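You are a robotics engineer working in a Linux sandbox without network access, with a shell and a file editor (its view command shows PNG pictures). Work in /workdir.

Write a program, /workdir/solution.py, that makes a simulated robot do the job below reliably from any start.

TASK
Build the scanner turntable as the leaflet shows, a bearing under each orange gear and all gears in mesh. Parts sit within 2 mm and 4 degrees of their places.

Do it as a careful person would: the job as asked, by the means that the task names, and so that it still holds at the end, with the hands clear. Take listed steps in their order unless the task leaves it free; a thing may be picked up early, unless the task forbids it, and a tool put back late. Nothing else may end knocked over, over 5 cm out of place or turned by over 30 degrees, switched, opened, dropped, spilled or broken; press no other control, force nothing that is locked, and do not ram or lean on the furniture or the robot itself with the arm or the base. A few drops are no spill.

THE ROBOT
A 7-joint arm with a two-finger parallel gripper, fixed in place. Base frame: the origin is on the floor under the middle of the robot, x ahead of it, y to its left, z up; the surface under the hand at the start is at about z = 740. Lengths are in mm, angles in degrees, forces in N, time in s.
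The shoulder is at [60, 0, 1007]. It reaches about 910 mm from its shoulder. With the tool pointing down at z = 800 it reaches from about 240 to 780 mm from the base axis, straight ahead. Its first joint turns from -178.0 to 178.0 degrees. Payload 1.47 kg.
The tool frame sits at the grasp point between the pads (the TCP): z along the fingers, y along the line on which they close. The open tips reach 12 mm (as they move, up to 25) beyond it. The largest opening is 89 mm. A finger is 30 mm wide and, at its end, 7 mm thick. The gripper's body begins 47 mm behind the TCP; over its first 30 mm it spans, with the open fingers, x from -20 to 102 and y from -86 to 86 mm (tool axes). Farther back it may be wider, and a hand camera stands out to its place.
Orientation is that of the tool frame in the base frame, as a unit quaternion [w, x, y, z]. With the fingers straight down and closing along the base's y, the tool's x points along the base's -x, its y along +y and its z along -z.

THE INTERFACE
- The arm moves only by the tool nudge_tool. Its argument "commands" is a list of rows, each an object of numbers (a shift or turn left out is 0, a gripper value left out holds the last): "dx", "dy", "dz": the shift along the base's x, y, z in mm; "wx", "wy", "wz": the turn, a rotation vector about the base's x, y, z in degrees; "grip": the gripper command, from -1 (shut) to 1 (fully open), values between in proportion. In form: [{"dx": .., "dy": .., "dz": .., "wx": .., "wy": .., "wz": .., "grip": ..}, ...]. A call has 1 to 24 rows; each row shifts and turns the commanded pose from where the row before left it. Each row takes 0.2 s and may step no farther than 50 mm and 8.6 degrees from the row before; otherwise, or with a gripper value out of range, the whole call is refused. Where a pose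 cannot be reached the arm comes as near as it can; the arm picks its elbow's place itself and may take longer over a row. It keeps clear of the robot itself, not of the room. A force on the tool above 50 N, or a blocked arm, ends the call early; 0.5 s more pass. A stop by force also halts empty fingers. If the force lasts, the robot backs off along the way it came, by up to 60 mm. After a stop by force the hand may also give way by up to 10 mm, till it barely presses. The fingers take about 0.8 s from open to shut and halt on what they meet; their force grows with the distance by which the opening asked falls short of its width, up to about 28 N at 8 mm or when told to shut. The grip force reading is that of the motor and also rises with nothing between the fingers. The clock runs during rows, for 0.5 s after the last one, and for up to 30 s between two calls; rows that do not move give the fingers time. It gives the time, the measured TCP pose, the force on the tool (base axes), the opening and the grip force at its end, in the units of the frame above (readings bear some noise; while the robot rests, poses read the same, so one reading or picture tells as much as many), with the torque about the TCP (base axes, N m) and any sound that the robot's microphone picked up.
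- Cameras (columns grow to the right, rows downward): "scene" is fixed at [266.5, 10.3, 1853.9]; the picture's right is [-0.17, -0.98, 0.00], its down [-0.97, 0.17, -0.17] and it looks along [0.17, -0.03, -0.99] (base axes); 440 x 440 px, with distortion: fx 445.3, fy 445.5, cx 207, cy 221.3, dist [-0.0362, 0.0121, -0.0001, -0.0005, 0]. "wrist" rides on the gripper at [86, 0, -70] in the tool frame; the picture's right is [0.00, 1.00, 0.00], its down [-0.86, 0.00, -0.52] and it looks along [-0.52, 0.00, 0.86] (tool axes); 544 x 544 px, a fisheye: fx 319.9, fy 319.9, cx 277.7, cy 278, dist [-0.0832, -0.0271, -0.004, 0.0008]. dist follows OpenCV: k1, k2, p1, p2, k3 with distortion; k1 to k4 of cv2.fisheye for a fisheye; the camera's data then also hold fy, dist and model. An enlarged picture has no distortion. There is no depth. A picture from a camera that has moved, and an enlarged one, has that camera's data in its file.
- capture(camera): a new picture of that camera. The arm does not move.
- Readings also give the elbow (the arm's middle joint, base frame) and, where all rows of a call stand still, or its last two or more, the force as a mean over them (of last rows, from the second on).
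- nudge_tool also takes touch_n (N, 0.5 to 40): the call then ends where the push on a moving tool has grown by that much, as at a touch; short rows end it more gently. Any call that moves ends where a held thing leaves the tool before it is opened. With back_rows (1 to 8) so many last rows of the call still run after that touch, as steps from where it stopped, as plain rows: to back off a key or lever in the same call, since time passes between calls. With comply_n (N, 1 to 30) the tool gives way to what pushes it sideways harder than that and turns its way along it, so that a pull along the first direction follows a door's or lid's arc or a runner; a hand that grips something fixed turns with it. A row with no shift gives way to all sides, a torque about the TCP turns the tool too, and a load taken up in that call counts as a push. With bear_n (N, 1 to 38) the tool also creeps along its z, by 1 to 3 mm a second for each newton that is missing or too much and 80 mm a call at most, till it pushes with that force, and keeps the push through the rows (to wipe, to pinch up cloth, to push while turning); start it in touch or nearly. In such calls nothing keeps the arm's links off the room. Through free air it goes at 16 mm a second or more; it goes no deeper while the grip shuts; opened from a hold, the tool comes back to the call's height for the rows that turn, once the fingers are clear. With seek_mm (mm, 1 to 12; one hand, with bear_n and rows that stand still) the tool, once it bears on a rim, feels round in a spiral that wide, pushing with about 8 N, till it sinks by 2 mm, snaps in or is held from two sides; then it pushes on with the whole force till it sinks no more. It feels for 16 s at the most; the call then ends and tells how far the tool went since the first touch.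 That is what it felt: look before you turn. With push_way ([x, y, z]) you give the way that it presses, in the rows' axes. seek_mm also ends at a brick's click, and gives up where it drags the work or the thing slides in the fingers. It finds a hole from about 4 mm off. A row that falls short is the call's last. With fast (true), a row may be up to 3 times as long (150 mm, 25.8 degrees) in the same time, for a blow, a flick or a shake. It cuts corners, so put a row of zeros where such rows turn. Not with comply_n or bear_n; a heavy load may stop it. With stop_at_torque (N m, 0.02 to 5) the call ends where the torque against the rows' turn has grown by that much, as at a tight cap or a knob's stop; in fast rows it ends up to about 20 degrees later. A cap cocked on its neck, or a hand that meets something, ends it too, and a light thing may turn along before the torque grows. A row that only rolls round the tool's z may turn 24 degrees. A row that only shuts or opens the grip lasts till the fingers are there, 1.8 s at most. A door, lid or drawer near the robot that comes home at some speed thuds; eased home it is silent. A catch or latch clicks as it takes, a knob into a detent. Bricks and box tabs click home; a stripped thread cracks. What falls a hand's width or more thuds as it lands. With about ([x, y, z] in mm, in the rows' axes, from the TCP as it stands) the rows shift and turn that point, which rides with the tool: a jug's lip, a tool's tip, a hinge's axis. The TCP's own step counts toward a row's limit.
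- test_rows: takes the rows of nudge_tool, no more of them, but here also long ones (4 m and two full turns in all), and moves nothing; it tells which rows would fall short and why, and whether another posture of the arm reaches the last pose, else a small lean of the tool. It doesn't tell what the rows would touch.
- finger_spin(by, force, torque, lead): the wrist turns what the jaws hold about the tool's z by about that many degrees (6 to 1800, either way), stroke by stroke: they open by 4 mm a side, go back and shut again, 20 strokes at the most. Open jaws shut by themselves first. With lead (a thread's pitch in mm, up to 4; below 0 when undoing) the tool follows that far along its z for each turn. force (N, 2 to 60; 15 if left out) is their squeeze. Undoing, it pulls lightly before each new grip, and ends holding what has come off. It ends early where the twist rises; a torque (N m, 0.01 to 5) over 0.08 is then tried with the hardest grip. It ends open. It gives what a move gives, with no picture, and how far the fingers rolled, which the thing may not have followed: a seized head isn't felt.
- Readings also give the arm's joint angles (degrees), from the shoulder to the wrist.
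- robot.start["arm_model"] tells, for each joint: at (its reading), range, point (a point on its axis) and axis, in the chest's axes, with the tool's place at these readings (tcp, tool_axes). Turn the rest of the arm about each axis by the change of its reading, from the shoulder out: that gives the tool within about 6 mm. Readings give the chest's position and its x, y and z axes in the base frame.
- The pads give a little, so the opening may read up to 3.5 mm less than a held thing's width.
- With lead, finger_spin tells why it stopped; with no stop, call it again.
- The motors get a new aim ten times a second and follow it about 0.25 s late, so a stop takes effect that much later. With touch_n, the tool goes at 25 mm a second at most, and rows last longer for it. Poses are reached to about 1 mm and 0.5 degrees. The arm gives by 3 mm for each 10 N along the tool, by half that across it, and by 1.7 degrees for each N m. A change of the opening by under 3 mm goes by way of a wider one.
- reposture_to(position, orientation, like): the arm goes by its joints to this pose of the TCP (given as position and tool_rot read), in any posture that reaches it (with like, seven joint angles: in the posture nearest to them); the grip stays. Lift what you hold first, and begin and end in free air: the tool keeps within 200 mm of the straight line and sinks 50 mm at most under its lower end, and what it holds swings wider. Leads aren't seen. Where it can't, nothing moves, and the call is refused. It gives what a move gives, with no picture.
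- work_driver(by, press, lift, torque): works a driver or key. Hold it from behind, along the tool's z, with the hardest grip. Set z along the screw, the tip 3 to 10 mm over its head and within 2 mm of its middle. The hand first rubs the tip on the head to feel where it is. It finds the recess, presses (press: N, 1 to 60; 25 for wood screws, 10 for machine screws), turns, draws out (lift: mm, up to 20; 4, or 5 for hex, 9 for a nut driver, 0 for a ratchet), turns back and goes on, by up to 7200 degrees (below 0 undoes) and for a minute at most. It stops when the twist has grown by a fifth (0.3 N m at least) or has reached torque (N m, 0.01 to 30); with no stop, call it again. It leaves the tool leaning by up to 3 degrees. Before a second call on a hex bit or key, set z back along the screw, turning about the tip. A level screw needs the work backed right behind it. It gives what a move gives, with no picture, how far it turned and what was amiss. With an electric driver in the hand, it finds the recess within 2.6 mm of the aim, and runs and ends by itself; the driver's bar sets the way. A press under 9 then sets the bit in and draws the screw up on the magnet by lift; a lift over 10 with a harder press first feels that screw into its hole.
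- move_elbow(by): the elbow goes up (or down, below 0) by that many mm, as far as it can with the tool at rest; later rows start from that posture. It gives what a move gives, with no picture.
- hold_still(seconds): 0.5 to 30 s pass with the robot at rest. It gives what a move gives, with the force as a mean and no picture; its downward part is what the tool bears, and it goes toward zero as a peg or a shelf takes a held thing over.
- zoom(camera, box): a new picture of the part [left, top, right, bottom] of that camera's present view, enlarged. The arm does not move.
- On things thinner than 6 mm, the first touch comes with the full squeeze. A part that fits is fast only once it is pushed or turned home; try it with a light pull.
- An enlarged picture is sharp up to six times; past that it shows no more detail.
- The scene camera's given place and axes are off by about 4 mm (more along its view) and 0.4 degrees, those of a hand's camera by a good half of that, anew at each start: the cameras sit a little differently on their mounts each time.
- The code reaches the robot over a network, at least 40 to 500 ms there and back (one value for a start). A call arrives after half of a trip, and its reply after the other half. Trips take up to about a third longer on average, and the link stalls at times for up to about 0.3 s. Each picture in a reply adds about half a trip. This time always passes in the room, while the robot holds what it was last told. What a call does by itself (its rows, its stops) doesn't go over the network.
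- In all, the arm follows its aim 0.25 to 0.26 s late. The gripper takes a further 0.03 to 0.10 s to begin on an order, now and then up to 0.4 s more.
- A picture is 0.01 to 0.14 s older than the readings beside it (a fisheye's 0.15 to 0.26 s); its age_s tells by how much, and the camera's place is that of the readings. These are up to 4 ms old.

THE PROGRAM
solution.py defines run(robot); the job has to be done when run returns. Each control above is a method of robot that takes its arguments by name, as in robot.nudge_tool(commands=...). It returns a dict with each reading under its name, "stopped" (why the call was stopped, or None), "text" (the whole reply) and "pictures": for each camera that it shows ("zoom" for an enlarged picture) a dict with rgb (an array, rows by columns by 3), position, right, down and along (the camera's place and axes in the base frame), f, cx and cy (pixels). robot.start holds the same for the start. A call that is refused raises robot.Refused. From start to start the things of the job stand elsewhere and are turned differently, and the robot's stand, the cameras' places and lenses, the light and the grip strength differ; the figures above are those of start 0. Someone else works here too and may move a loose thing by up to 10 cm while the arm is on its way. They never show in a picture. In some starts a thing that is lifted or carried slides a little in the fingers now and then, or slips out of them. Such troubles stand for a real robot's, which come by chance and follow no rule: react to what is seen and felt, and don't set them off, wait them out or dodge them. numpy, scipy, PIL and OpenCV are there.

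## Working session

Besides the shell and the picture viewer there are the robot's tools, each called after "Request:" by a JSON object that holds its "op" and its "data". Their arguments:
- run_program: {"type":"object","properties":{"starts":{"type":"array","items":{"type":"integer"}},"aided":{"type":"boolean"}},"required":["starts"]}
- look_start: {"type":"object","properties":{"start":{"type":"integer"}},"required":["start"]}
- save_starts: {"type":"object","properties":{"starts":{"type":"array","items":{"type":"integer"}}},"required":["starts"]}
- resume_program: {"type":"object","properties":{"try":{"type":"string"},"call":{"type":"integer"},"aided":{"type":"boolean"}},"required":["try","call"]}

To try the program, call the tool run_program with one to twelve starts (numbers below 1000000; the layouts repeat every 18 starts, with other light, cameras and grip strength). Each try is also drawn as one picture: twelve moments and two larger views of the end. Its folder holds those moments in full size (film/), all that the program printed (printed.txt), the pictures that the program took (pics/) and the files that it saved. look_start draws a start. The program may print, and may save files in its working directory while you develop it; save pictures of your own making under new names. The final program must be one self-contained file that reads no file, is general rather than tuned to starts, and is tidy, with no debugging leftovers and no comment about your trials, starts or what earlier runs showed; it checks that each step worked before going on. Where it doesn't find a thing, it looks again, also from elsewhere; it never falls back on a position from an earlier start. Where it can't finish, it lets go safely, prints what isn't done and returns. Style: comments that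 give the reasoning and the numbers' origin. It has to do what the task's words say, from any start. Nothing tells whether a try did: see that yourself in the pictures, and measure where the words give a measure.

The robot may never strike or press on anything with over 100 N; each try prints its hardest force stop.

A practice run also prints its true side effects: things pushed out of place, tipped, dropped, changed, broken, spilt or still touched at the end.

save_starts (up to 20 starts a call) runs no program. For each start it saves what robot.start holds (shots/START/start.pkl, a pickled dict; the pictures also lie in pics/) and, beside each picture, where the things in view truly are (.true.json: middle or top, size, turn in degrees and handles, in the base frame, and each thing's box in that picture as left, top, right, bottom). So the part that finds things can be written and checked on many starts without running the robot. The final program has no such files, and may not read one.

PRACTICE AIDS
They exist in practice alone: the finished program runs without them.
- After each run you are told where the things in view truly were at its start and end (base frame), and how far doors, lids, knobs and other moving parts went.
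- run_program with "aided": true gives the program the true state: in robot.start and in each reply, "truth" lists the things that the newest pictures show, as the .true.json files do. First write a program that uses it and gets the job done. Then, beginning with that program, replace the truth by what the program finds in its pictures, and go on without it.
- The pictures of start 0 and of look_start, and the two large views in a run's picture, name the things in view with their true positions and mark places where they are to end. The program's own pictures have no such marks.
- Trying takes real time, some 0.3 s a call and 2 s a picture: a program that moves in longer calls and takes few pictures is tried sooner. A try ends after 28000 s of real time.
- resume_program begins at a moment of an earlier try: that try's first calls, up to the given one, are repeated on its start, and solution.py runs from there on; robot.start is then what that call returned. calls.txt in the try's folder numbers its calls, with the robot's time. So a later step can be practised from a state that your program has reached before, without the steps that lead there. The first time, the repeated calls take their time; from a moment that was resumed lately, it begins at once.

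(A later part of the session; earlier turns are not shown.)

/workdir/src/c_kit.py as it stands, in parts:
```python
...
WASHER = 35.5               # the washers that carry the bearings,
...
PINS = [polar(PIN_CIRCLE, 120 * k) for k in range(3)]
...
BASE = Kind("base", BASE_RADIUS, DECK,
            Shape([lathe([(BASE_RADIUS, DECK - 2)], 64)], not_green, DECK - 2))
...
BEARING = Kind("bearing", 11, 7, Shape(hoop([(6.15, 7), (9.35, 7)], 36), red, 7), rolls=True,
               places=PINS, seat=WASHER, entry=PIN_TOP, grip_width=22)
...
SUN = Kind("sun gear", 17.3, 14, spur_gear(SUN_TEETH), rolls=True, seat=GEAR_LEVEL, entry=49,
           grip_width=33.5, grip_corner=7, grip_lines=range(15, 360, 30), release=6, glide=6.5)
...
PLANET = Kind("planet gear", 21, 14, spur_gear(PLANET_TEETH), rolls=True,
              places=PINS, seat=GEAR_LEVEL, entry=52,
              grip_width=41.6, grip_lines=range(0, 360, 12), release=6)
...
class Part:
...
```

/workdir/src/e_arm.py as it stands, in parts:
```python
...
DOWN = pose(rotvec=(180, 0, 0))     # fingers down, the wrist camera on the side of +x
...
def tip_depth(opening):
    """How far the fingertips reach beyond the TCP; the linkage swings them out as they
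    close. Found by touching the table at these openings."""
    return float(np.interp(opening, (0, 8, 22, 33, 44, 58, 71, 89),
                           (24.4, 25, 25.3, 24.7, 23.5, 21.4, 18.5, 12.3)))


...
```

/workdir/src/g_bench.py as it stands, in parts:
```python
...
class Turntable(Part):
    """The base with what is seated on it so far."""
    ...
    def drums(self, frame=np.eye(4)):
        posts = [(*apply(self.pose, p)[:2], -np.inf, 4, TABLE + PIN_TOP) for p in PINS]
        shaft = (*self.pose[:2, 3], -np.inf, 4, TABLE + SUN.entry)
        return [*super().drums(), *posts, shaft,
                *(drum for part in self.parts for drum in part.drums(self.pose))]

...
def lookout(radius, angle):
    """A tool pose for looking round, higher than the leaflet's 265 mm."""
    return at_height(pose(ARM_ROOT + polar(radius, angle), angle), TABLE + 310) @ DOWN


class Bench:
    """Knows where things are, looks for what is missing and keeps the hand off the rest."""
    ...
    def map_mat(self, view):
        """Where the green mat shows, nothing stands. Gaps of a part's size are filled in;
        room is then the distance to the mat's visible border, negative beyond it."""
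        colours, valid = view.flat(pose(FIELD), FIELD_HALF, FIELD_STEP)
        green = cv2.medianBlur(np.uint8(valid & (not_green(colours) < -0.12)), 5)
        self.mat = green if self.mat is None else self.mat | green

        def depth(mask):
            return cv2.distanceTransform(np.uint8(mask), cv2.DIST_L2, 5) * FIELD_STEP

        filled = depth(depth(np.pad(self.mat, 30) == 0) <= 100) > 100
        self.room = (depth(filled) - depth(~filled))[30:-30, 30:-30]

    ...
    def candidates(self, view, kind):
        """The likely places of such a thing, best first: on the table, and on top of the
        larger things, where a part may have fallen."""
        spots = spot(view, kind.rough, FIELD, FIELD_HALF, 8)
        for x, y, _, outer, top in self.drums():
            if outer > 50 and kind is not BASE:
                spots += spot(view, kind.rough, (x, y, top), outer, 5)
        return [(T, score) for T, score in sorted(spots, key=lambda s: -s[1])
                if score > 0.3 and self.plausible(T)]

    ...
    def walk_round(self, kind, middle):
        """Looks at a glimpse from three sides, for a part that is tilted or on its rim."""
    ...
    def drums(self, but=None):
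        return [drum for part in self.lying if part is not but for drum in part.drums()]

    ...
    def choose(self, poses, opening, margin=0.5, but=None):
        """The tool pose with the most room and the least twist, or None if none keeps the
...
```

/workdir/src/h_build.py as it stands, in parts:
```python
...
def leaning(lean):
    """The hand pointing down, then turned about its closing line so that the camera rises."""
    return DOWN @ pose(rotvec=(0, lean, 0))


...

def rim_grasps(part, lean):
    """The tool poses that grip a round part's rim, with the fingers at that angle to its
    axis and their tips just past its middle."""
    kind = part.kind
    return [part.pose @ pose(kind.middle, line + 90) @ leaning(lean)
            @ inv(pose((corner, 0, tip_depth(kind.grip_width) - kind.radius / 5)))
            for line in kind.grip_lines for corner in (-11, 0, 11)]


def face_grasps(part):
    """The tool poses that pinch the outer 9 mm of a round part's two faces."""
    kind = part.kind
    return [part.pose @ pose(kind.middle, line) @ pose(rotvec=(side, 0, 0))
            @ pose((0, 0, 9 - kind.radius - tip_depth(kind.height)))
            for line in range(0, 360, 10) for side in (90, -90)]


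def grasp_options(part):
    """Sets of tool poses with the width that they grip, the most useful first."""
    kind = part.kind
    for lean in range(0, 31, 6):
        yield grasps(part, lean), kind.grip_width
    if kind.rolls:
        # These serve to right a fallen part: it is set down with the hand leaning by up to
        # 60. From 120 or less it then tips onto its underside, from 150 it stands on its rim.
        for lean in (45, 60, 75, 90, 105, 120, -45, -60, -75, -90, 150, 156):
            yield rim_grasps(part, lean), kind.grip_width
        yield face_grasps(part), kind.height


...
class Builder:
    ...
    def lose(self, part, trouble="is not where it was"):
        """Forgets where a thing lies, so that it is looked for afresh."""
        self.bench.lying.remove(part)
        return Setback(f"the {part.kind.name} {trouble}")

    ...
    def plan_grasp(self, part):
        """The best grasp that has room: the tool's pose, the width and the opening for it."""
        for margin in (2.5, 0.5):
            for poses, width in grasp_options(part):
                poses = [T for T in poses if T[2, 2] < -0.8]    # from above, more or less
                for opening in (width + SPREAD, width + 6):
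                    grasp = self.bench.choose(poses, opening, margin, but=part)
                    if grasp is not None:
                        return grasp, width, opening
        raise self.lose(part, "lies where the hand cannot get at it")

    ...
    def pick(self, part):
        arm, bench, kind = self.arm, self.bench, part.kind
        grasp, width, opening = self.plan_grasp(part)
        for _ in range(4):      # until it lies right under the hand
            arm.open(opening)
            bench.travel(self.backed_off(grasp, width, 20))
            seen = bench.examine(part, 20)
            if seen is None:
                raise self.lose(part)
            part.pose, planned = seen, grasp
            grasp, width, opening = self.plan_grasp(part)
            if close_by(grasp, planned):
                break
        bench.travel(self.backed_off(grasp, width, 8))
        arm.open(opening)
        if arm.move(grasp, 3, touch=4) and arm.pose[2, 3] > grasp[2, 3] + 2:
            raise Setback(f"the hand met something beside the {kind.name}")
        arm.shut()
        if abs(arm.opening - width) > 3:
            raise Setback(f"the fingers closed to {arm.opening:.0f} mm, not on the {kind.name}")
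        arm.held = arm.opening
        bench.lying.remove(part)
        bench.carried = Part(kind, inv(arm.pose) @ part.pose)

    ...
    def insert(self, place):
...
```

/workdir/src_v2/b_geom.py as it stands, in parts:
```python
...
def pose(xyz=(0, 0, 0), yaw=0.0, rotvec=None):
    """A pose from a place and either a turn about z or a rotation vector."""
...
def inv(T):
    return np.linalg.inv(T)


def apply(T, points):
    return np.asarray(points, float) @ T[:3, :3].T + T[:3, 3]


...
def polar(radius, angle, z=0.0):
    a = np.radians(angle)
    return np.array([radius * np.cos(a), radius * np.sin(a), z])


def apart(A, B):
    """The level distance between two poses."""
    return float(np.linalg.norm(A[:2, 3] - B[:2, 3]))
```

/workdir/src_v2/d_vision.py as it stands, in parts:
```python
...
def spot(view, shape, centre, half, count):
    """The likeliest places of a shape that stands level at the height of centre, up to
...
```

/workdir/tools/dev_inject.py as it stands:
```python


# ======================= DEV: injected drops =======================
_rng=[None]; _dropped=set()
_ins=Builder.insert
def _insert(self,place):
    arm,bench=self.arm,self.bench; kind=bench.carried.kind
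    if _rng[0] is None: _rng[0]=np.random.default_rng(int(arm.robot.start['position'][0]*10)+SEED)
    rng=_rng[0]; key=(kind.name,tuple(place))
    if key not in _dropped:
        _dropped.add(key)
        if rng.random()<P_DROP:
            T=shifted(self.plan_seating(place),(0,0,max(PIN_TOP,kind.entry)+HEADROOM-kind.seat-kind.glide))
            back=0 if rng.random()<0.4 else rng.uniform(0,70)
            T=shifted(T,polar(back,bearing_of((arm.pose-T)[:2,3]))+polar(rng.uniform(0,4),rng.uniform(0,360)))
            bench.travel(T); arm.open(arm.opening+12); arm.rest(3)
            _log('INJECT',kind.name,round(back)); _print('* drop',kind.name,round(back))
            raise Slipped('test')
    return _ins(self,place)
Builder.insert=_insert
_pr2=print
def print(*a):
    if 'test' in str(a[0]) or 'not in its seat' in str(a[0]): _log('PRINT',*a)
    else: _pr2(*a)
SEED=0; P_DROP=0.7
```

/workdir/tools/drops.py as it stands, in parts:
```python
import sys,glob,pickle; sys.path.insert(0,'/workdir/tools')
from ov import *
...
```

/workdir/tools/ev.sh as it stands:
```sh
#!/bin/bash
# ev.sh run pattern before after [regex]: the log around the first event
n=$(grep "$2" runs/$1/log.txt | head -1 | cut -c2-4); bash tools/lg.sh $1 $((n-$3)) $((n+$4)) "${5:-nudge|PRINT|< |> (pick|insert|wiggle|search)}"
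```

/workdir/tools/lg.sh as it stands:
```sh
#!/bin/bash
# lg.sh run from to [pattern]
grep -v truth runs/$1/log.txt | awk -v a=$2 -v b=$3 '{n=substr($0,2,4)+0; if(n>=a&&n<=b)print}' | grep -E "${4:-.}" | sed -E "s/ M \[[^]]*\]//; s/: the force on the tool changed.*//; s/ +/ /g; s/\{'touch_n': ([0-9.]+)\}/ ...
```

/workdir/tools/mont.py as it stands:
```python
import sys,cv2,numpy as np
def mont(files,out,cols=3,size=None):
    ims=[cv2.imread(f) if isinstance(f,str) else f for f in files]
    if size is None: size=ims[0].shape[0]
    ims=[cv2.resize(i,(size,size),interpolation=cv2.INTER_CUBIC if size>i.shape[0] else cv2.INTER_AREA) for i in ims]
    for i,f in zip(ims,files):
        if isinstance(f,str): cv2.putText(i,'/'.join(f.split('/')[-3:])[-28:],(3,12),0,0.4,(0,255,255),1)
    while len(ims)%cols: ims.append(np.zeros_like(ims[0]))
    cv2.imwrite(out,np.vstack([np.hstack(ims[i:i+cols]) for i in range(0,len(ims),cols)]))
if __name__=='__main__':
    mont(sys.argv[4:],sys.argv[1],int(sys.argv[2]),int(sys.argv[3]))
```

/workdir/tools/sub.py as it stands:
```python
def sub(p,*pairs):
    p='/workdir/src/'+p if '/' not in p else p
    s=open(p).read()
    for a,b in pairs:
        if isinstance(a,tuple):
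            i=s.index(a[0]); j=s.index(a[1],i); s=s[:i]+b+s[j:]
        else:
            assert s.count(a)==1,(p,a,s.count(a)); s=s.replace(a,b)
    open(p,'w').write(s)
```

View /workdir/view/m.png

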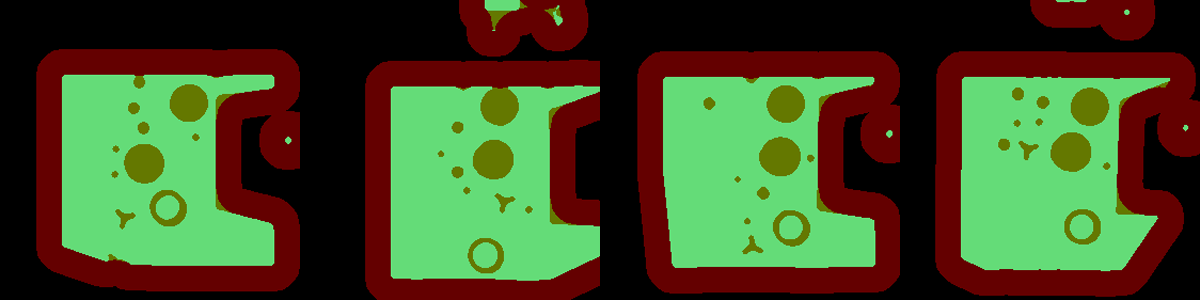

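```bash
cd /workdir && cat > /tmp/p.py <<'EOF'
import sys; sys.path.insert(0,'/workdir/tools')
from sub import sub
sub('g_bench.py',
 ('''        self.room = (depth(filled)''','''        count, patches = cv2.connectedComponents(np.uint8(filled))
        filled = patches == max(range(1, count + 1), key=lambda k: np.sum(patches == k))
        self.room = (depth(filled)'''),
 ('''Where the green mat shows, nothing stands. Gaps of a part's size are filled in;
        room is then the distance to the mat's visible border, negative beyond it.''',
  '''Where the mat (the largest green patch) shows, nothing stands. Gaps of a part's size
        are filled in; room is then the distance to its visible border, negative beyond it.'''))
EOF
python3 /tmp/p.py && bash tools/build.sh tools/dev_log.py tools/dev_inject.py
```

```text
(no output)
```

Request:
{"op": "run_program", "data": {"starts": [17,11,12,13], "aided": true}}

```text
start 17: the program ran to its end; ended at 419 s after 326 calls; force stops 0; side effects: none; picture: runs/023_start17/film.png
truly, at the start (base frame, mm): turntable base middle [491.0, 98.0, 770.0], turned 91.0 degrees; ball bearing middle [391.0, 46.0, 743.0], turned -173.0 degrees; planet gear middle [479.0, -204.0, 747.0], turned 36.0 degrees; ball bearing middle [387.0, 141.0, 743.0], turned 47.0 degrees; planet gear middle [494.0, -32.0, 747.0], turned 72.0 degrees; ball bearing middle [690.0, 3.0, 743.0], turned 103.0 degrees; planet gear middle [457.0, -107.0, 747.0], turned -161.0 degrees; sun gear middle [612.0, 87.0, 747.0], turned 91.0 degrees; ring gear middle [582.0, 264.0, 755.0], turned -177.0 degrees; gear keeper middle [421.0, 312.0, 744.0], turned 15.0 degrees; turntable platter middle [663.0, -125.0, 758.0], turned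 25.0 degrees; stepper driver middle [516.0, -369.0, 756.0], turned -93.0 degrees; stepper driver middle [564.0, -370.0, 756.0], turned -86.0 degrees; stepper driver middle [518.0, -428.0, 756.0], turned -96.0 degrees; antistatic pad middle [540.0, -400.0, 742.0], turned -90.0 degrees; stepper driver middle [563.0, -430.0, 756.0], turned -83.0 degrees
truly, at the end (base frame, mm): turntable base middle [491.0, 97.0, 770.0], turned 91.0 degrees; ball bearing middle [457.0, 97.0, 779.0], turned -178.0 degrees; planet gear middle [509.0, 95.0, 797.0], turned 160.0 degrees; ball bearing middle [509.0, 69.0, 779.0], turned -24.0 degrees; planet gear middle [457.0, 97.0, 783.0], turned -167.0 degrees; ball bearing middle [507.0, 127.0, 779.0], turned -128.0 degrees; planet gear middle [509.0, 69.0, 783.0], turned -169.0 degrees; sun gear middle [491.0, 98.0, 783.0], turned 48.0 degrees; ring gear middle [582.0, 264.0, 755.0], turned -177.0 degrees; gear keeper middle [421.0, 312.0, 744.0], turned 15.0 degrees; turntable platter middle [663.0, -125.0, 758.0], turned 25.0 degrees
* drop bearing 34
* drop bearing 41
* drop bearing 0
* drop sun gear 35
Trying again: the hand met something beside the sun gear.
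Trying again: the hand met something beside the sun gear.
Trying again: the hand met something beside the sun gear.
Trying again: the hand met something beside the sun gear.
* drop planet gear 36
* drop planet gear 0
* drop planet gear 40
Trying again: the planet gear lies where the hand cannot get at it.
Trying again: the planet gear lies where the hand cannot get at it.
Trying again: the planet gear lies where the hand cannot get at it.
Trying again: the planet gear lies where the hand cannot get at it.
Stopped: the planet gear lies where the hand cannot get at it.
Not done: planet gear, ring gear, keeper, platter.
calls 326 t 418.0 cpu 29

start 11: the program ran to its end; ended at 330 s after 219 calls; force stops 0; side effects: none; picture: runs/023_start11/film.png
truly, at the start (base frame, mm): turntable base middle [609.0, -9.0, 770.0], turned -94.0 degrees; ball bearing middle [741.0, -34.0, 743.0], turned -98.0 degrees; planet gear middle [476.0, 80.0, 747.0], turned -53.0 degrees; ball bearing middle [492.0, -177.0, 743.0], turned 121.0 degrees; planet gear middle [478.0, -51.0, 747.0], turned -71.0 degrees; ball bearing middle [438.0, -147.0, 743.0], turned 52.0 degrees; planet gear middle [388.0, -46.0, 747.0], turned 28.0 degrees; sun gear middle [568.0, 203.0, 747.0], turned -127.0 degrees; ring gear middle [581.0, 337.0, 755.0], turned 118.0 degrees; gear keeper middle [658.0, 132.0, 744.0], turned -111.0 degrees; turntable platter middle [658.0, -185.0, 758.0], turned 20.0 degrees; stepper driver middle [516.0, -419.0, 756.0], turned -93.0 degrees; stepper driver middle [564.0, -420.0, 756.0], turned -86.0 degrees; antistatic pad middle [540.0, -450.0, 742.0], turned -90.0 degrees; stepper driver middle [518.0, -478.0, 756.0], turned -96.0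 degrees; stepper driver middle [563.0, -480.0, 756.0], turned -83.0 degrees
truly, at the end (base frame, mm): turntable base middle [609.0, -8.0, 770.0], turned -94.0 degrees; ball bearing middle [594.0, 22.0, 779.0], turned 46.0 degrees; planet gear middle [590.0, -36.0, 783.0], turned -110.0 degrees; ball bearing middle [642.0, -10.0, 779.0], turned 141.0 degrees; planet gear middle [570.0, 0.0, 781.0], turned -83.0 degrees; planet gear middle [642.0, -10.0, 783.0], turned 32.0 degrees; sun gear middle [609.0, -8.0, 783.0], turned 161.0 degrees; ring gear middle [581.0, 337.0, 755.0], turned 118.0 degrees; gear keeper middle [658.0, 132.0, 744.0], turned -111.0 degrees; turntable platter middle [658.0, -185.0, 758.0], turned 20.0 degrees; leaflet middle [868.0, -30.0, 873.0], turned -90.0 degrees; magnifying glass middle [820.0, -320.0, 749.0], turned 176.0 degrees; stepper driver middle [564.0, -420.0, 756.0], turned -86.0 degrees; stepper driver middle [516.0, -419.0, 756.0], turned -93.0 degrees
* drop bearing 0
Trying again: the bearing is not where it was.
* drop bearing 0
* drop planet gear 0
* drop planet gear 64
Trying again: the planet gear is not where it was.
* drop planet gear 32
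Trying again: the planet gear lies where the hand cannot get at it.
Trying again: the planet gear lies where the hand cannot get at it.
Trying again: the planet gear lies where the hand cannot get at it.
Stopped: the planet gear lies where the hand cannot get at it.
Not done: planet gear, ring gear, keeper, platter.
calls 219 t 329.9 cpu 19

start 12: the program ran to its end; ended at 775 s after 468 calls; force stops 0; side effects: none; picture: runs/023_start12/film.png
truly, at the start (base frame, mm): turntable base middle [655.0, 162.0, 770.0], turned -86.0 degrees; ball bearing middle [659.0, 419.0, 743.0], turned -95.0 degrees; planet gear middle [413.0, 19.0, 747.0], turned -142.0 degrees; ball bearing middle [521.0, 23.0, 743.0], turned -101.0 degrees; planet gear middle [538.0, 153.0, 747.0], turned -95.0 degrees; ball bearing middle [605.0, 272.0, 743.0], turned 61.0 degrees; planet gear middle [536.0, -62.0, 747.0], turned 145.0 degrees; sun gear middle [587.0, 354.0, 747.0], turned -135.0 degrees; ring gear middle [710.0, 325.0, 755.0], turned -2.0 degrees; gear keeper middle [520.0, 270.0, 744.0], turned 2.0 degrees; turntable platter middle [681.0, -95.0, 758.0], turned 5.0 degrees; stepper driver middle [566.0, -319.0, 756.0], turned -93.0 degrees; stepper driver middle [614.0, -320.0, 756.0], turned -86.0 degrees; antistatic pad middle [590.0, -350.0, 742.0], turned -90.0 degrees; stepper driver middle [568.0, -378.0, 756.0], turned -96.0 degrees; stepper driver middle [613.0, -380.0, 756.0], turned -83.0 degrees
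truly, at the end (base frame, mm): turntable base middle [652.0, 165.0, 770.0], turned -82.0 degrees; turntable platter middle [652.0, 164.0, 814.0], turned 8.0 degrees; leaflet middle [916.0, 103.0, 873.0], turned -92.0 degrees
* drop bearing 18
* drop bearing 0
* drop bearing 20
* drop sun gear 0
Trying again: the sun gear is not where it was.
* drop planet gear 0
* drop planet gear 50
* drop planet gear 7
* drop keeper 54
* drop platter 39
The turntable is built.
calls 468 t 774.7 cpu 50

start 13: the program ran to its end; ended at 563 s after 385 calls; force stops 0; side effects: none; picture: runs/023_start13/film.png
truly, at the start (base frame, mm): turntable base middle [620.0, 44.0, 770.0], turned -86.0 degrees; ball bearing middle [724.0, 68.0, 743.0], turned -1.0 degrees; planet gear middle [418.0, 23.0, 747.0], turned 35.0 degrees; ball bearing middle [426.0, -192.0, 743.0], turned 167.0 degrees; planet gear middle [483.0, 166.0, 747.0], turned -39.0 degrees; ball bearing middle [590.0, 155.0, 743.0], turned 93.0 degrees; planet gear middle [349.0, -60.0, 747.0], turned -111.0 degrees; sun gear middle [683.0, 223.0, 747.0], turned 131.0 degrees; ring gear middle [596.0, 366.0, 755.0], turned 70.0 degrees; gear keeper middle [369.0, 215.0, 744.0], turned -142.0 degrees; turntable platter middle [585.0, -140.0, 758.0], turned 21.0 degrees; stepper driver middle [516.0, -369.0, 756.0], turned -93.0 degrees; stepper driver middle [518.0, -428.0, 756.0], turned -96.0 degrees; stepper driver middle [564.0, -370.0, 756.0], turned -86.0 degrees; antistatic pad middle [540.0, -400.0, 742.0], turned -90.0 degrees; stepper driver middle [563.0, -430.0, 756.0], turned -83.0 degrees
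truly, at the end (base frame, mm): turntable platter middle [618.0, 45.0, 814.0], turned 87.0 degrees; leaflet middle [863.0, 53.0, 873.0], turned -89.0 degrees; magnifying glass middle [820.0, -270.0, 749.0], turned 176.0 degrees; stepper driver middle [564.0, -370.0, 756.0], turned -86.0 degrees; fan bridge middle [665.0, -380.0, 747.0], turned -87.0 degrees; stepper driver middle [516.0, -369.0, 756.0], turned -93.0 degrees; antistatic pad middle [540.0, -400.0, 742.0], turned -90.0 degrees
* drop bearing 0
* drop bearing 0
* drop bearing 8
* drop planet gear 51
* drop planet gear 14
* drop planet gear 9
* drop keeper 0
* drop platter 0
The turntable is built.
calls 385 t 563.1 cpu 34
```

```bash
cd /workdir && bash tools/ev.sh 023_start17 "met something" 8 1 "nudge|PRINT|< |fit"; grep "truth sun" runs/023_start17/log.txt | awk '{print $(NF-4),$(NF-3),$(NF-2),$(NF-1),$NF}' | uniq | head -8; bash tools/ev.sh 023_start17 "cannot get at" 3 1 "PRINT|< |fit"; grep "truth planet" runs/023_start17/log.txt | tail -3;  bash tools/ev.sh 023_start11 "cannot get at" 3 1 "PRINT|< |fit"; grep "truth planet" runs/023_start11/log.txt | tail -3
```

```text
[157 211] fit 157 bearing L (456.96,97.59,775.50) y-179.2 t0.0 1.00 #150
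[157 211] fit 157 bearing L (508.22,69.50,775.50) y-178.6 t0.0 1.00 #151
[157 211] fit 157 bearing L (506.93,127.89,775.50) y-178.5 t0.0 1.00 #152
[157 211] fit 157 sun gear L (493.04,99.43,776.00) y-178.0 t0.0 0.01 #153
[157 211] fit 157 sun gear L (492.73,98.57,776.00) y-171.4 t0.0 0.01 #154
[157 211] fit 157 sun gear L (490.81,98.53,776.00) y166.3 t0.0 0.00 #155
[157 211] fit 157 sun gear L (490.81,98.53,776.00) y173.8 t0.0 0.00 #156
[157 211] < measure (490.70,98.33,740.00) y-178.7 t0.0
[157 211] fit 157 sun gear F (487.37,96.47,775.75) y-172.3 t0.4 0.00 #157
[157 211] fit 157 sun gear F (488.96,102.03,782.00) y-166.7 t0.0 0.00 #158
[157 211] fit 157 sun gear F (486.14,104.47,787.22) y-167.4 t1.8 0.02 #159
[157 211] PRINT Trying again: the sun gear is not in its seat.
[159 211] fit 159 sun gear F (526.38,95.77,774.69) y-13.7 t0.4 0.97 #160
[159 211] fit 159 sun gear L (526.55,95.64,774.00) y-13.6 t0.0 0.97 #161
[159 211] < examine (526.55,95.64,774.00) y-13.6 t0.0
[159 211] < plan_grasp (526.53,96.58,803.07) y-88.6 t18.0 w33.5 o39.5
[160 213] nudge 1 [481.6, 39.0, 883.2] F [-1.1, -0.2, 0.6] w 39.5 j7 -78.3 
[161 219] nudge 24 [525.7, 81.2, 844.5] F [0.9, 0.1, 0.6] w 39.5 j7 75.3 
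[162 220] nudge 3 [527.3, 83.0, 843.7] F [1.0, 0.1, 0.9] w 39.5 j7 81.5 
[163 220] fit 163 sun gear F (526.03,96.18,773.91) y-13.3 t0.7 0.94 #162
[163 220] fit 163 sun gear L (526.10,96.07,774.00) y-13.6 t0.0 0.95 #163
[163 220] < examine (526.10,96.07,774.00) y-13.6 t0.0
[163 220] < plan_grasp (526.08,97.01,803.07) y-88.6 t18.0 w33.5 o39.5
[164 221] nudge 3 [526.5, 88.1, 831.9] F [0.4, -0.2, -0.1] w 39.5 j7 81.6 
[165 224] nudge 10 t4 [526.5, 96.9, 805.7] F [0.5, -0.6, 1.4] w 39.5 j7 84.0 stopped in row 10
[165 224] PRINT Trying again: the hand met something beside the sun gear.
[166 226] nudge 6 [526.5, 96.3, 865.9] F [-0.5, 0.3, 0.0] w 39.5 j7 82.6 
[166 226] < plan_grasp (526.08,97.01,803.07) y-88.6 t18.0 w33.5 o39.5
[612.0, 87.0, 747.0] 91.0 0
[527.0, 95.0, 781.0] 76.0 0
[489.0, 98.0, 820.0] -38.0 0
[489.0, 98.0, 821.0] -38.0 0
[490.0, 99.0, 819.0] -74.0 0
[493.0, 98.0, 819.0] 160.0 0
[489.0, 99.0, 819.0] 46.0 0
[491.0, 97.0, 783.0] 47.0 0
[285 401] fit 285 planet gear F (662.18,-317.67,739.52) y-10.6 t0.5 0.15 #306
[285 401] < examine None
[286 401] fit 286 planet gear F (511.81,95.71,775.93) y-8.0 t0.6 0.96 #307
[286 401] fit 286 planet gear L (512.29,95.92,774.00) y-7.9 t0.0 0.93 #308
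[286 401] < examine (512.29,95.92,774.00) y-7.9 t0.0
[286 401] PRINT Trying again: the planet gear lies where the hand cannot get at it.
[326   418]       truth planet gear [509.0, 95.0, 797.0] 160.0 0
[326   418]       truth planet gear [457.0, 97.0, 783.0] -167.0 0
[326   418]       truth planet gear [509.0, 69.0, 783.0] -169.0 0
[210 321] fit 210 planet gear L (591.01,-36.35,776.00) y57.8 t0.0 0.88 #203
[210 321] fit 210 planet gear L (591.00,-36.35,776.00) y57.9 t0.0 0.88 #204
[210 321] fit 210 planet gear L (591.02,-36.35,776.00) y57.8 t0.0 0.87 #205
[210 321] fit 210 planet gear L (643.46,-10.69,776.00) y-88.0 t0.0 0.99 #206
[210 321] fit 210 planet gear L (643.46,-10.69,776.00) y-88.0 t0.0 0.99 #207
[210 321] fit 210 planet gear L (643.46,-10.69,776.00) y-88.0 t0.0 0.99 #208
[210 321] fit 210 planet gear L (596.67,20.39,776.00) y-162.7 t0.0 0.07 #209
[210 321] fit 210 planet gear L (595.52,21.80,776.00) y-155.0 t0.0 0.03 #210
[210 321] fit 210 planet gear L (594.63,21.50,776.00) y-165.8 t0.0 0.02 #211
[210 321] fit 210 sun gear L (609.90,-7.99,776.00) y-109.4 t0.0 0.97 #212
[210 321] fit 210 sun gear L (609.90,-7.99,776.00) y-109.4 t0.0 0.97 #213
[210 321] fit 210 sun gear L (609.67,-7.55,776.00) y-137.8 t0.0 0.37 #214
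[210 321] fit 210 sun gear L (609.90,-7.98,776.00) y-109.4 t0.0 0.98 #215
[210 321] < measure (609.89,-8.07,740.00) y-124.1 t0.0
[210 321] fit 210 planet gear F (592.08,15.23,776.32) y-166.8 t0.6 0.05 #216
[210 321] fit 210 planet gear F (592.48,15.27,780.68) y-164.7 t0.6 0.04 #217
[210 321] fit 210 planet gear F (593.36,15.99,786.49) y-155.9 t0.8 0.04 #218
[210 321] PRINT Trying again: the planet gear is not in its seat.
[212 321] fit 212 planet gear F (570.93,-0.33,773.91) y-10.7 t0.4 0.98 #219
[212 321] fit 212 planet gear L (570.92,-0.31,774.00) y-10.7 t0.0 0.98 #220
[212 321] < examine (570.92,-0.31,774.00) y-10.7 t0.0
[212 321] PRINT Trying again: the planet gear lies where the hand cannot get at it.
[218   321]       truth planet gear [590.0, -36.0, 783.0] -110.0 0
[218   321]       truth planet gear [570.0, 0.0, 781.0] -83.0 0
[218   321]       truth planet gear [642.0, -10.0, 783.0] 32.0 0
```

```bash
cd /workdir && cat > tools/t_reach.py <<'EOF'
import sys; sys.path.insert(0,'/workdir/tools')
from ov import *
class A: aim=lookout(450,0)
b=Bench.__new__(Bench); b.arm=A; b.shunned=[]; b.room=np.full((281,281),200.); b.carried=None
rng=np.random.default_rng(0)
def extra(part,h):
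    k=part.kind
    return [part.pose@pose((0,0,h),line+90)@DOWN@inv(pose((c,0,tip_depth(k.grip_width)))) for line in k.grip_lines for c in (-10,0,10)]
for kind,npl in ((BEARING,-2),(SUN,-1),(PLANET,0),(PLANET,1),(PLANET,2)):
    t=Turntable(); t.pose=pose((550,0,740),17); b.turntable=t; b.lying=[t]
    t.parts=[Part(BEARING,pose(p+(0,0,WASHER))) for p in PINS[:2 if npl==-2 else 3]]
    if npl>=0: t.parts+=[Part(SUN,pose((0,0,36)))]+[Part(PLANET,pose(p+(0,0,36))) for p in PINS[:npl]]
    for level in ((774,782.5) if npl<0 else (774,790)):
        n=0; res=[]
        while n<25:
            T=pose(np.array([550,0,level])+polar(rng.uniform(0,46),rng.uniform(0,360)),rng.uniform(0,360))
            D=t.drums()
            if any(top>level+.1 and apart(T,pose((x,y,0)))<o+kind.radius-(3 if o>15 else 0) for x,y,_,o,top in D): continue
            if not any(abs(top-level)<.2 and apart(T,pose((x,y,0)))<o+6 for x,y,_,o,top in D): continue
            n+=1; part=Part(kind,T)
            old=any(b.choose([X for X in P if X[2,2]<-.8],w+6,0.5) is not None for P,w in grasp_options(part))
            new=[b.choose(extra(part,h),kind.grip_width+6,0.5) is not None for h in (1,kind.height/3,kind.height-4.5)]
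            res.append([old,*new,old or any(new)])
        print(kind.name,npl,level,np.mean(res,axis=0),flush=True)
EOF
timeout 560 python3 tools/t_reach.py
```

```text
bearing -2 774 [0.84 0.72 0.72 0.72 0.84]
bearing -2 782.5 [1. 1. 1. 1. 1.]
sun gear -1 774 [0.92 0.84 0.92 0.92 0.92]
```

```bash
cd /workdir && sed -i 's/((BEARING,-2),(SUN,-1),(PLANET,0)/((PLANET,0)/' tools/t_reach.py && timeout 400 python3 tools/t_reach.py
```

```text
planet gear 0 774 [1. 1. 1. 1. 1.]
planet gear 0 790 [1. 1. 1. 1. 1.]
planet gear 1 774 [0.84 0.96 0.96 1.   1.  ]
planet gear 1 790 [1. 1. 1. 1. 1.]
planet gear 2 774 [0.84 0.92 0.92 1.   1.  ]
planet gear 2 790 [1. 1. 1. 1. 1.]
```

```bash
cd /workdir && cat > /tmp/p.py <<'EOF'
import sys; sys.path.insert(0,'/workdir/tools')
from sub import sub
sub('g_bench.py',
 ('''            if outer > 50 and kind is not BASE:
                spots += spot(view, kind.rough, (x, y, top), outer, 5)''',
  '''            if outer > 20 and kind is not BASE:
                spots += spot(view, kind.rough, (x, y, top), max(outer, 45), 4)'''))
sub('h_build.py',
 (('def rim_grasps','def face_grasps'),'''def rim_grasps(part, lean, depth):
    """The tool poses that grip a round part's rim, with the fingers at that angle to its
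    axis and their tips that far past its middle."""
    kind = part.kind
    return [part.pose @ pose(kind.middle, line + 90) @ leaning(lean)
            @ inv(pose((corner, 0, tip_depth(kind.grip_width) - depth)))
            for line in kind.grip_lines for corner in (-11, 0, 11)]


'''),
 ('''    if kind.rolls:
        # These serve''','''    if kind.rolls:
        yield rim_grasps(part, 0, 4.5 - kind.height / 2), kind.grip_width   # if it is hemmed in
        # These serve'''),
 ('yield rim_grasps(part, lean), kind','yield rim_grasps(part, lean, kind.radius / 5), kind'),
 ('''        raise self.lose(part, "lies where the hand cannot get at it")''',
  '''        setback = self.lose(part, "seems to lie where the hand cannot get at it")
        self.bench.walk_round(part.kind, apply(part.pose, part.kind.middle))
        raise setback'''),
 ('''arm.pose[2, 3] > grasp[2, 3] + 2:''','''arm.pose[2, 3] > grasp[2, 3] + min(kind.height / 3, 5):'''))
EOF
python3 /tmp/p.py && cat > tools/dev_resume.py <<'EOF'


# ======================= DEV: replay of the program's own calls =======================
EOF
rm tools/dev_resume.py; bash tools/build.sh tools/dev_log.py tools/dev_inject.py
```

```text
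(no output)
```

Request:
{"op": "run_program", "data": {"starts": [17,11,18,19,20,22], "aided": true}}

```text
start 17: the program ran to its end; ended at 801 s after 558 calls; force stops 0; side effects: none; picture: runs/024_start17/film.png
truly, at the start (base frame, mm): turntable base middle [491.0, 98.0, 770.0], turned 91.0 degrees; ball bearing middle [391.0, 46.0, 743.0], turned -173.0 degrees; planet gear middle [479.0, -204.0, 747.0], turned 36.0 degrees; ball bearing middle [387.0, 141.0, 743.0], turned 47.0 degrees; planet gear middle [494.0, -32.0, 747.0], turned 72.0 degrees; ball bearing middle [690.0, 3.0, 743.0], turned 103.0 degrees; planet gear middle [457.0, -107.0, 747.0], turned -161.0 degrees; sun gear middle [612.0, 87.0, 747.0], turned 91.0 degrees; ring gear middle [582.0, 264.0, 755.0], turned -177.0 degrees; gear keeper middle [421.0, 312.0, 744.0], turned 15.0 degrees; turntable platter middle [663.0, -125.0, 758.0], turned 25.0 degrees; stepper driver middle [516.0, -369.0, 756.0], turned -93.0 degrees; stepper driver middle [564.0, -370.0, 756.0], turned -86.0 degrees; stepper driver middle [518.0, -428.0, 756.0], turned -96.0 degrees; antistatic pad middle [540.0, -400.0, 742.0], turned -90.0 degrees; stepper driver middle [563.0, -430.0, 756.0], turned -83.0 degrees
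truly, at the end (base frame, mm): turntable base middle [491.0, 97.0, 770.0], turned 91.0 degrees; planet gear middle [507.0, 92.0, 797.0], turned 4.0 degrees; planet gear middle [457.0, 96.0, 783.0], turned -141.0 degrees; ball bearing middle [508.0, 127.0, 779.0], turned -99.0 degrees; planet gear middle [509.0, 69.0, 783.0], turned 169.0 degrees; sun gear middle [491.0, 97.0, 783.0], turned 168.0 degrees; ring gear middle [582.0, 264.0, 755.0], turned -177.0 degrees; gear keeper middle [421.0, 312.0, 744.0], turned 15.0 degrees; turntable platter middle [663.0, -125.0, 758.0], turned 25.0 degrees; leaflet middle [865.0, 58.0, 873.0], turned -90.0 degrees
* drop bearing 34
* drop bearing 41
* drop bearing 0
* drop sun gear 35
* drop planet gear 36
* drop planet gear 0
* drop planet gear 40
Trying again: the planet gear is not where it was.
Trying again: the arm did not get there (out of reach).
Trying again: the planet gear is not where it was.
Trying again: the planet gear is not where it was.
Stopped: the planet gear is not where it was.
Not done: planet gear, ring gear, keeper, platter.
calls 558 t 801.1 cpu 120

start 11: the program ran to its end; ended at 1229 s after 677 calls; force stops 0; side effects: none; picture: runs/024_start11/film.png
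truly, at the start (base frame, mm): turntable base middle [609.0, -9.0, 770.0], turned -94.0 degrees; ball bearing middle [741.0, -34.0, 743.0], turned -98.0 degrees; planet gear middle [476.0, 80.0, 747.0], turned -53.0 degrees; ball bearing middle [492.0, -177.0, 743.0], turned 121.0 degrees; planet gear middle [478.0, -51.0, 747.0], turned -71.0 degrees; ball bearing middle [438.0, -147.0, 743.0], turned 52.0 degrees; planet gear middle [388.0, -46.0, 747.0], turned 28.0 degrees; sun gear middle [568.0, 203.0, 747.0], turned -127.0 degrees; ring gear middle [581.0, 337.0, 755.0], turned 118.0 degrees; gear keeper middle [658.0, 132.0, 744.0], turned -111.0 degrees; turntable platter middle [658.0, -185.0, 758.0], turned 20.0 degrees; stepper driver middle [516.0, -419.0, 756.0], turned -93.0 degrees; stepper driver middle [564.0, -420.0, 756.0], turned -86.0 degrees; antistatic pad middle [540.0, -450.0, 742.0], turned -90.0 degrees; stepper driver middle [518.0, -478.0, 756.0], turned -96.0 degrees; stepper driver middle [563.0, -480.0, 756.0], turned -83.0 degrees
truly, at the end (base frame, mm): turntable base middle [609.0, -9.0, 770.0], turned -94.0 degrees; planet gear middle [642.0, -12.0, 783.0], turned -162.0 degrees; planet gear middle [590.0, -37.0, 783.0], turned -66.0 degrees; planet gear middle [594.0, 21.0, 783.0], turned 80.0 degrees; sun gear middle [609.0, -9.0, 783.0], turned -138.0 degrees; ring gear middle [608.0, -9.0, 789.0], turned 115.0 degrees; gear keeper middle [604.0, -16.0, 794.0], turned 146.0 degrees; turntable platter middle [642.0, -113.0, 790.0], turned -97.0 degrees
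Trying again: the bearing is not where it was.
* drop bearing 0
* drop bearing 0
* drop planet gear 0
* drop planet gear 64
* drop planet gear 32
* drop keeper 10
* drop platter 62
Trying again: no platter is to be seen.
Trying again: no platter is to be seen.
Trying again: no platter is to be seen.
Trying again: no platter is to be seen.
Stopped: the arm did not get there (out of reach).
Not done: platter.
calls 677 t 1228.5 cpu 137

start 18: the program ran to its end; ended at 745 s after 478 calls; force stops 0; side effects: none; picture: runs/024_start18/film.png
truly, at the start (base frame, mm): turntable base middle [569.0, 20.0, 770.0], turned 88.0 degrees; ball bearing middle [507.0, 290.0, 743.0], turned 14.0 degrees; planet gear middle [308.0, -276.0, 747.0], turned -132.0 degrees; ball bearing middle [511.0, -325.0, 743.0], turned 72.0 degrees; planet gear middle [524.0, -244.0, 747.0], turned 104.0 degrees; ball bearing middle [425.0, -25.0, 743.0], turned -30.0 degrees; planet gear middle [499.0, -124.0, 747.0], turned 174.0 degrees; sun gear middle [416.0, 179.0, 747.0], turned 13.0 degrees; ring gear middle [676.0, 279.0, 755.0], turned 176.0 degrees; gear keeper middle [362.0, 63.0, 744.0], turned -13.0 degrees; turntable platter middle [658.0, -235.0, 758.0], turned 20.0 degrees; stepper driver middle [516.0, -469.0, 756.0], turned -93.0 degrees; stepper driver middle [564.0, -470.0, 756.0], turned -86.0 degrees; stepper driver middle [518.0, -528.0, 756.0], turned -96.0 degrees; antistatic pad middle [540.0, -500.0, 742.0], turned -90.0 degrees
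truly, at the end (base frame, mm): turntable base middle [569.0, 20.0, 770.0], turned 88.0 degrees; turntable platter middle [568.0, 18.0, 814.0], turned 54.0 degrees; leaflet middle [859.0, -30.0, 873.0], turned -90.0 degrees; magnifying glass middle [820.0, -370.0, 749.0], turned 176.0 degrees
Trying again: the bearing is not where it was.
* drop bearing 64
* drop bearing 66
* drop sun gear 0
* drop planet gear 22
* drop planet gear 58
* drop planet gear 0
* drop ring gear 65
* drop platter 15
The turntable is built.
calls 478 t 745.0 cpu 43

start 19: the program ran to its end; ended at 1098 s after 652 calls; force stops 0; side effects: none; picture: runs/024_start19/film.png
truly, at the start (base frame, mm): turntable base middle [563.0, 100.0, 770.0], turned 178.0 degrees; ball bearing middle [343.0, 243.0, 743.0], turned 83.0 degrees; planet gear middle [484.0, -52.0, 747.0], turned 164.0 degrees; ball bearing middle [684.0, 18.0, 743.0], turned 130.0 degrees; planet gear middle [370.0, -107.0, 747.0], turned -97.0 degrees; ball bearing middle [410.0, 167.0, 743.0], turned -96.0 degrees; planet gear middle [403.0, -205.0, 747.0], turned -101.0 degrees; sun gear middle [558.0, 250.0, 747.0], turned 100.0 degrees; ring gear middle [590.0, 374.0, 755.0], turned -65.0 degrees; gear keeper middle [697.0, 186.0, 744.0], turned -94.0 degrees; turntable platter middle [656.0, -108.0, 758.0], turned 25.0 degrees; stepper driver middle [516.0, -369.0, 756.0], turned -93.0 degrees; stepper driver middle [564.0, -370.0, 756.0], turned -86.0 degrees; stepper driver middle [518.0, -428.0, 756.0], turned -96.0 degrees; antistatic pad middle [540.0, -400.0, 742.0], turned -90.0 degrees; stepper driver middle [563.0, -430.0, 756.0], turned -83.0 degrees
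truly, at the end (base frame, mm): turntable base middle [561.0, 97.0, 770.0], turned -179.0 degrees; ball bearing middle [532.0, 113.0, 779.0], turned -15.0 degrees; planet gear middle [562.0, 63.0, 783.0], turned 91.0 degrees; planet gear middle [561.0, 86.0, 797.0], turned -55.0 degrees; planet gear middle [590.0, 115.0, 783.0], turned -150.0 degrees; sun gear middle [561.0, 97.0, 783.0], turned -71.0 degrees; ring gear middle [590.0, 374.0, 755.0], turned -65.0 degrees; gear keeper middle [697.0, 186.0, 744.0], turned -94.0 degrees; turntable platter middle [656.0, -108.0, 758.0], turned 25.0 degrees; magnifying glass middle [820.0, -270.0, 749.0], turned 176.0 degrees; leaflet middle [868.0, 67.0, 873.0], turned -91.0 degrees; fan bridge middle [665.0, -380.0, 747.0], turned -87.0 degrees; stepper driver middle [516.0, -369.0, 756.0], turned -93.0 degrees; antistatic pad middle [540.0, -400.0, 742.0], turned -90.0 degrees
Looking where it fell: the part slipped out of the fingers.
* drop bearing 1
* drop bearing 12
* drop planet gear 0
* drop planet gear 41
Trying again: the arm did not get there (out of reach).
Trying again: the planet gear is not where it was.
Trying again: the planet gear is not where it was.
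Trying again: no planet gear is to be seen.
Trying again: the arm did not get there (out of reach).
Stopped: no planet gear is to be seen.
Not done: planet gear, ring gear, keeper, platter.
calls 652 t 1098.2 cpu 164

start 20: the program ran to its end; ended at 523 s after 367 calls; force stops 0; side effects: none; picture: runs/024_start20/film.png
truly, at the start (base frame, mm): turntable base middle [630.0, 26.0, 770.0], turned -72.0 degrees; ball bearing middle [467.0, 49.0, 743.0], turned 18.0 degrees; planet gear middle [374.0, -7.0, 747.0], turned 20.0 degrees; ball bearing middle [409.0, -143.0, 743.0], turned -73.0 degrees; planet gear middle [762.0, -47.0, 747.0], turned 121.0 degrees; ball bearing middle [474.0, -167.0, 743.0], turned 180.0 degrees; planet gear middle [546.0, -266.0, 747.0], turned 70.0 degrees; sun gear middle [761.0, 102.0, 747.0], turned -94.0 degrees; ring gear middle [691.0, 216.0, 755.0], turned 102.0 degrees; gear keeper middle [563.0, 242.0, 744.0], turned -94.0 degrees; turntable platter middle [665.0, -215.0, 758.0], turned 93.0 degrees
truly, at the end (base frame, mm): turntable base middle [662.0, -49.0, 770.0], turned -86.0 degrees; turntable platter middle [662.0, -49.0, 814.0], turned 128.0 degrees; leaflet middle [920.0, 37.0, 873.0], turned -91.0 degrees; magnifying glass middle [870.0, -320.0, 749.0], turned 176.0 degrees; stepper driver middle [614.0, -420.0, 756.0], turned -86.0 degrees; stepper driver middle [566.0, -419.0, 756.0], turned -93.0 degrees; fan bridge middle [715.0, -430.0, 747.0], turned -87.0 degrees; antistatic pad middle [590.0, -450.0, 742.0], turned -90.0 degrees; stepper driver middle [613.0, -480.0, 756.0], turned -83.0 degrees; stepper driver middle [568.0, -478.0, 756.0], turned -96.0 degrees
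* drop bearing 0
* drop bearing 22
* drop sun gear 38
* drop planet gear 0
* drop planet gear 0
* drop planet gear 60
* drop ring gear 42
* drop keeper 24
Trying again: the keeper is not where it was.
* drop platter 0
The turntable is built.
calls 367 t 522.9 cpu 34

start 22: the program ran to its end; ended at 630 s after 516 calls; force stops 0; side effects: none; picture: runs/024_start22/film.png
truly, at the start (base frame, mm): turntable base middle [634.0, -22.0, 770.0], turned -107.0 degrees; ball bearing middle [482.0, 234.0, 743.0], turned 70.0 degrees; planet gear middle [477.0, -141.0, 747.0], turned 54.0 degrees; ball bearing middle [521.0, -229.0, 743.0], turned -62.0 degrees; planet gear middle [772.0, -58.0, 747.0], turned 43.0 degrees; ball bearing middle [491.0, -28.0, 743.0], turned 69.0 degrees; planet gear middle [524.0, -307.0, 747.0], turned -14.0 degrees; sun gear middle [585.0, 238.0, 747.0], turned 97.0 degrees; ring gear middle [714.0, 227.0, 755.0], turned 171.0 degrees; gear keeper middle [554.0, 132.0, 744.0], turned 94.0 degrees; turntable platter middle [703.0, -225.0, 758.0], turned 20.0 degrees
truly, at the end (base frame, mm): turntable base middle [632.0, -21.0, 770.0], turned -107.0 degrees; ball bearing middle [607.0, -43.0, 779.0], turned -9.0 degrees; planet gear middle [625.0, 12.0, 783.0], turned 130.0 degrees; planet gear middle [664.0, -31.0, 783.0], turned -158.0 degrees; planet gear middle [613.0, -50.0, 795.0], turned 140.0 degrees; sun gear middle [632.0, -21.0, 783.0], turned -81.0 degrees; ring gear middle [714.0, 227.0, 755.0], turned 171.0 degrees; gear keeper middle [554.0, 132.0, 744.0], turned 94.0 degrees; turntable platter middle [703.0, -225.0, 758.0], turned 20.0 degrees; leaflet middle [919.0, 35.0, 873.0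], turned -92.0 degrees; magnifying glass middle [870.0, -370.0, 749.0], turned 176.0 degrees; stepper driver middle [614.0, -470.0, 756.0], turned -86.0 degrees; stepper driver middle [566.0, -469.0, 756.0], turned -93.0 degrees; fan bridge middle [715.0, -480.0, 747.0], turned -87.0 degrees
* drop bearing 29
* drop bearing 12
* drop sun gear 0
Trying again: the sun gear is not where it was.
* drop planet gear 66
* drop planet gear 0
Trying again: the planet gear is not where it was.
Trying again: the planet gear is not where it was.
Trying again: the planet gear is not where it was.
Trying again: the planet gear is not where it was.
Stopped: the planet gear is not where it was.
Not done: planet gear, ring gear, keeper, platter.
calls 516 t 630.4 cpu 53
```

```bash
cd /workdir && grep "truth turntable base" runs/024_start20/log.txt | awk '{k=$(NF-4)$(NF-3); if(k!=p)print; p=k}' | head; for r in 17 19 22; do echo == $r; n=$(grep "INJECT planet" runs/024_start$r/log.txt | tail -1 | cut -c2-4); bash tools/lg.sh 024_start$r $((n+6)) $((n+60)) "PRINT|< (exam|plan)|> (walk|search)|planet gear F.* 0\.[4-9]. #" | grep -v "examine None" | head -24; grep "truth planet" runs/024_start$r/log.txt | tail -3; done
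```

```text
[  4     8]       truth turntable base [630.0, 26.0, 770.0] -72.0 0
[ 29    44]       truth turntable base [662.0, -47.0, 770.0] -86.0 0
[ 94   130]       truth turntable base [662.0, -49.0, 770.0] -86.0 0
== 17
[231 314] > search scene 
[238 319] > search wrist 
[242 319] < examine (504.19,92.63,786.11) y4.3 t2.2
[246 323] > search wrist 
[248 323] fit 248 planet gear F (659.66,-296.45,741.36) y3.2 t6.1 0.55 #262
[253 330] > search wrist 
[255 330] fit 255 planet gear F (507.19,91.64,791.15) y4.6 t0.3 0.88 #267
[255 330] < examine (506.67,92.75,790.00) y4.5 t0.0
[260 334] > search scene 
[267 339] > search wrist 
[272 339] fit 272 planet gear F (506.92,92.58,791.32) y4.4 t0.2 0.95 #281
[272 339] < examine (506.76,92.97,790.00) y4.4 t0.0
[274 339] > walk_round planet gear 
[280 354] > walk_round planet gear 
[556   799]       truth planet gear [507.0, 92.0, 797.0] 4.0 0
[556   799]       truth planet gear [457.0, 96.0, 783.0] -141.0 0
[556   799]       truth planet gear [509.0, 69.0, 783.0] 169.0 0
== 19
[173 264] > search scene 
[180 271] > search wrist 
[185 275] > search wrist 
[192 282] > search wrist 
[199 290] > search scene 
[206 296] > search wrist 
[211 296] > walk_round planet gear 
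[217 311] > walk_round planet gear 
[651  1092]       truth planet gear [562.0, 63.0, 783.0] 91.0 0
[651  1092]       truth planet gear [561.0, 86.0, 797.0] -55.0 0
[651  1092]       truth planet gear [590.0, 115.0, 783.0] -150.0 0
== 22
[351 476] > search scene 
[357 482] > search wrist 
[364 487] > search wrist 
[371 494] > search wrist 
[373 494] fit 373 planet gear F (612.71,-46.28,782.05) y-13.7 t18.7 0.50 #356
[374 494] fit 374 planet gear F (614.96,-50.88,791.12) y-15.9 t20.7 0.63 #357
[374 494] < examine (611.59,-54.49,804.22) y-15.9 t20.7
[374 494] < plan_grasp (606.74,-37.15,812.49) y92.9 t23.5 w41.6 o57.6
[378 501] PRINT Trying again: the planet gear is not where it was.
[379 502] > search wrist 
[386 509] > search scene 
[393 516] > search wrist 
[514   628]       truth planet gear [625.0, 12.0, 783.0] 130.0 0
[514   628]       truth planet gear [664.0, -31.0, 783.0] -158.0 0
[514   628]       truth planet gear [613.0, -50.0, 795.0] 140.0 54
```

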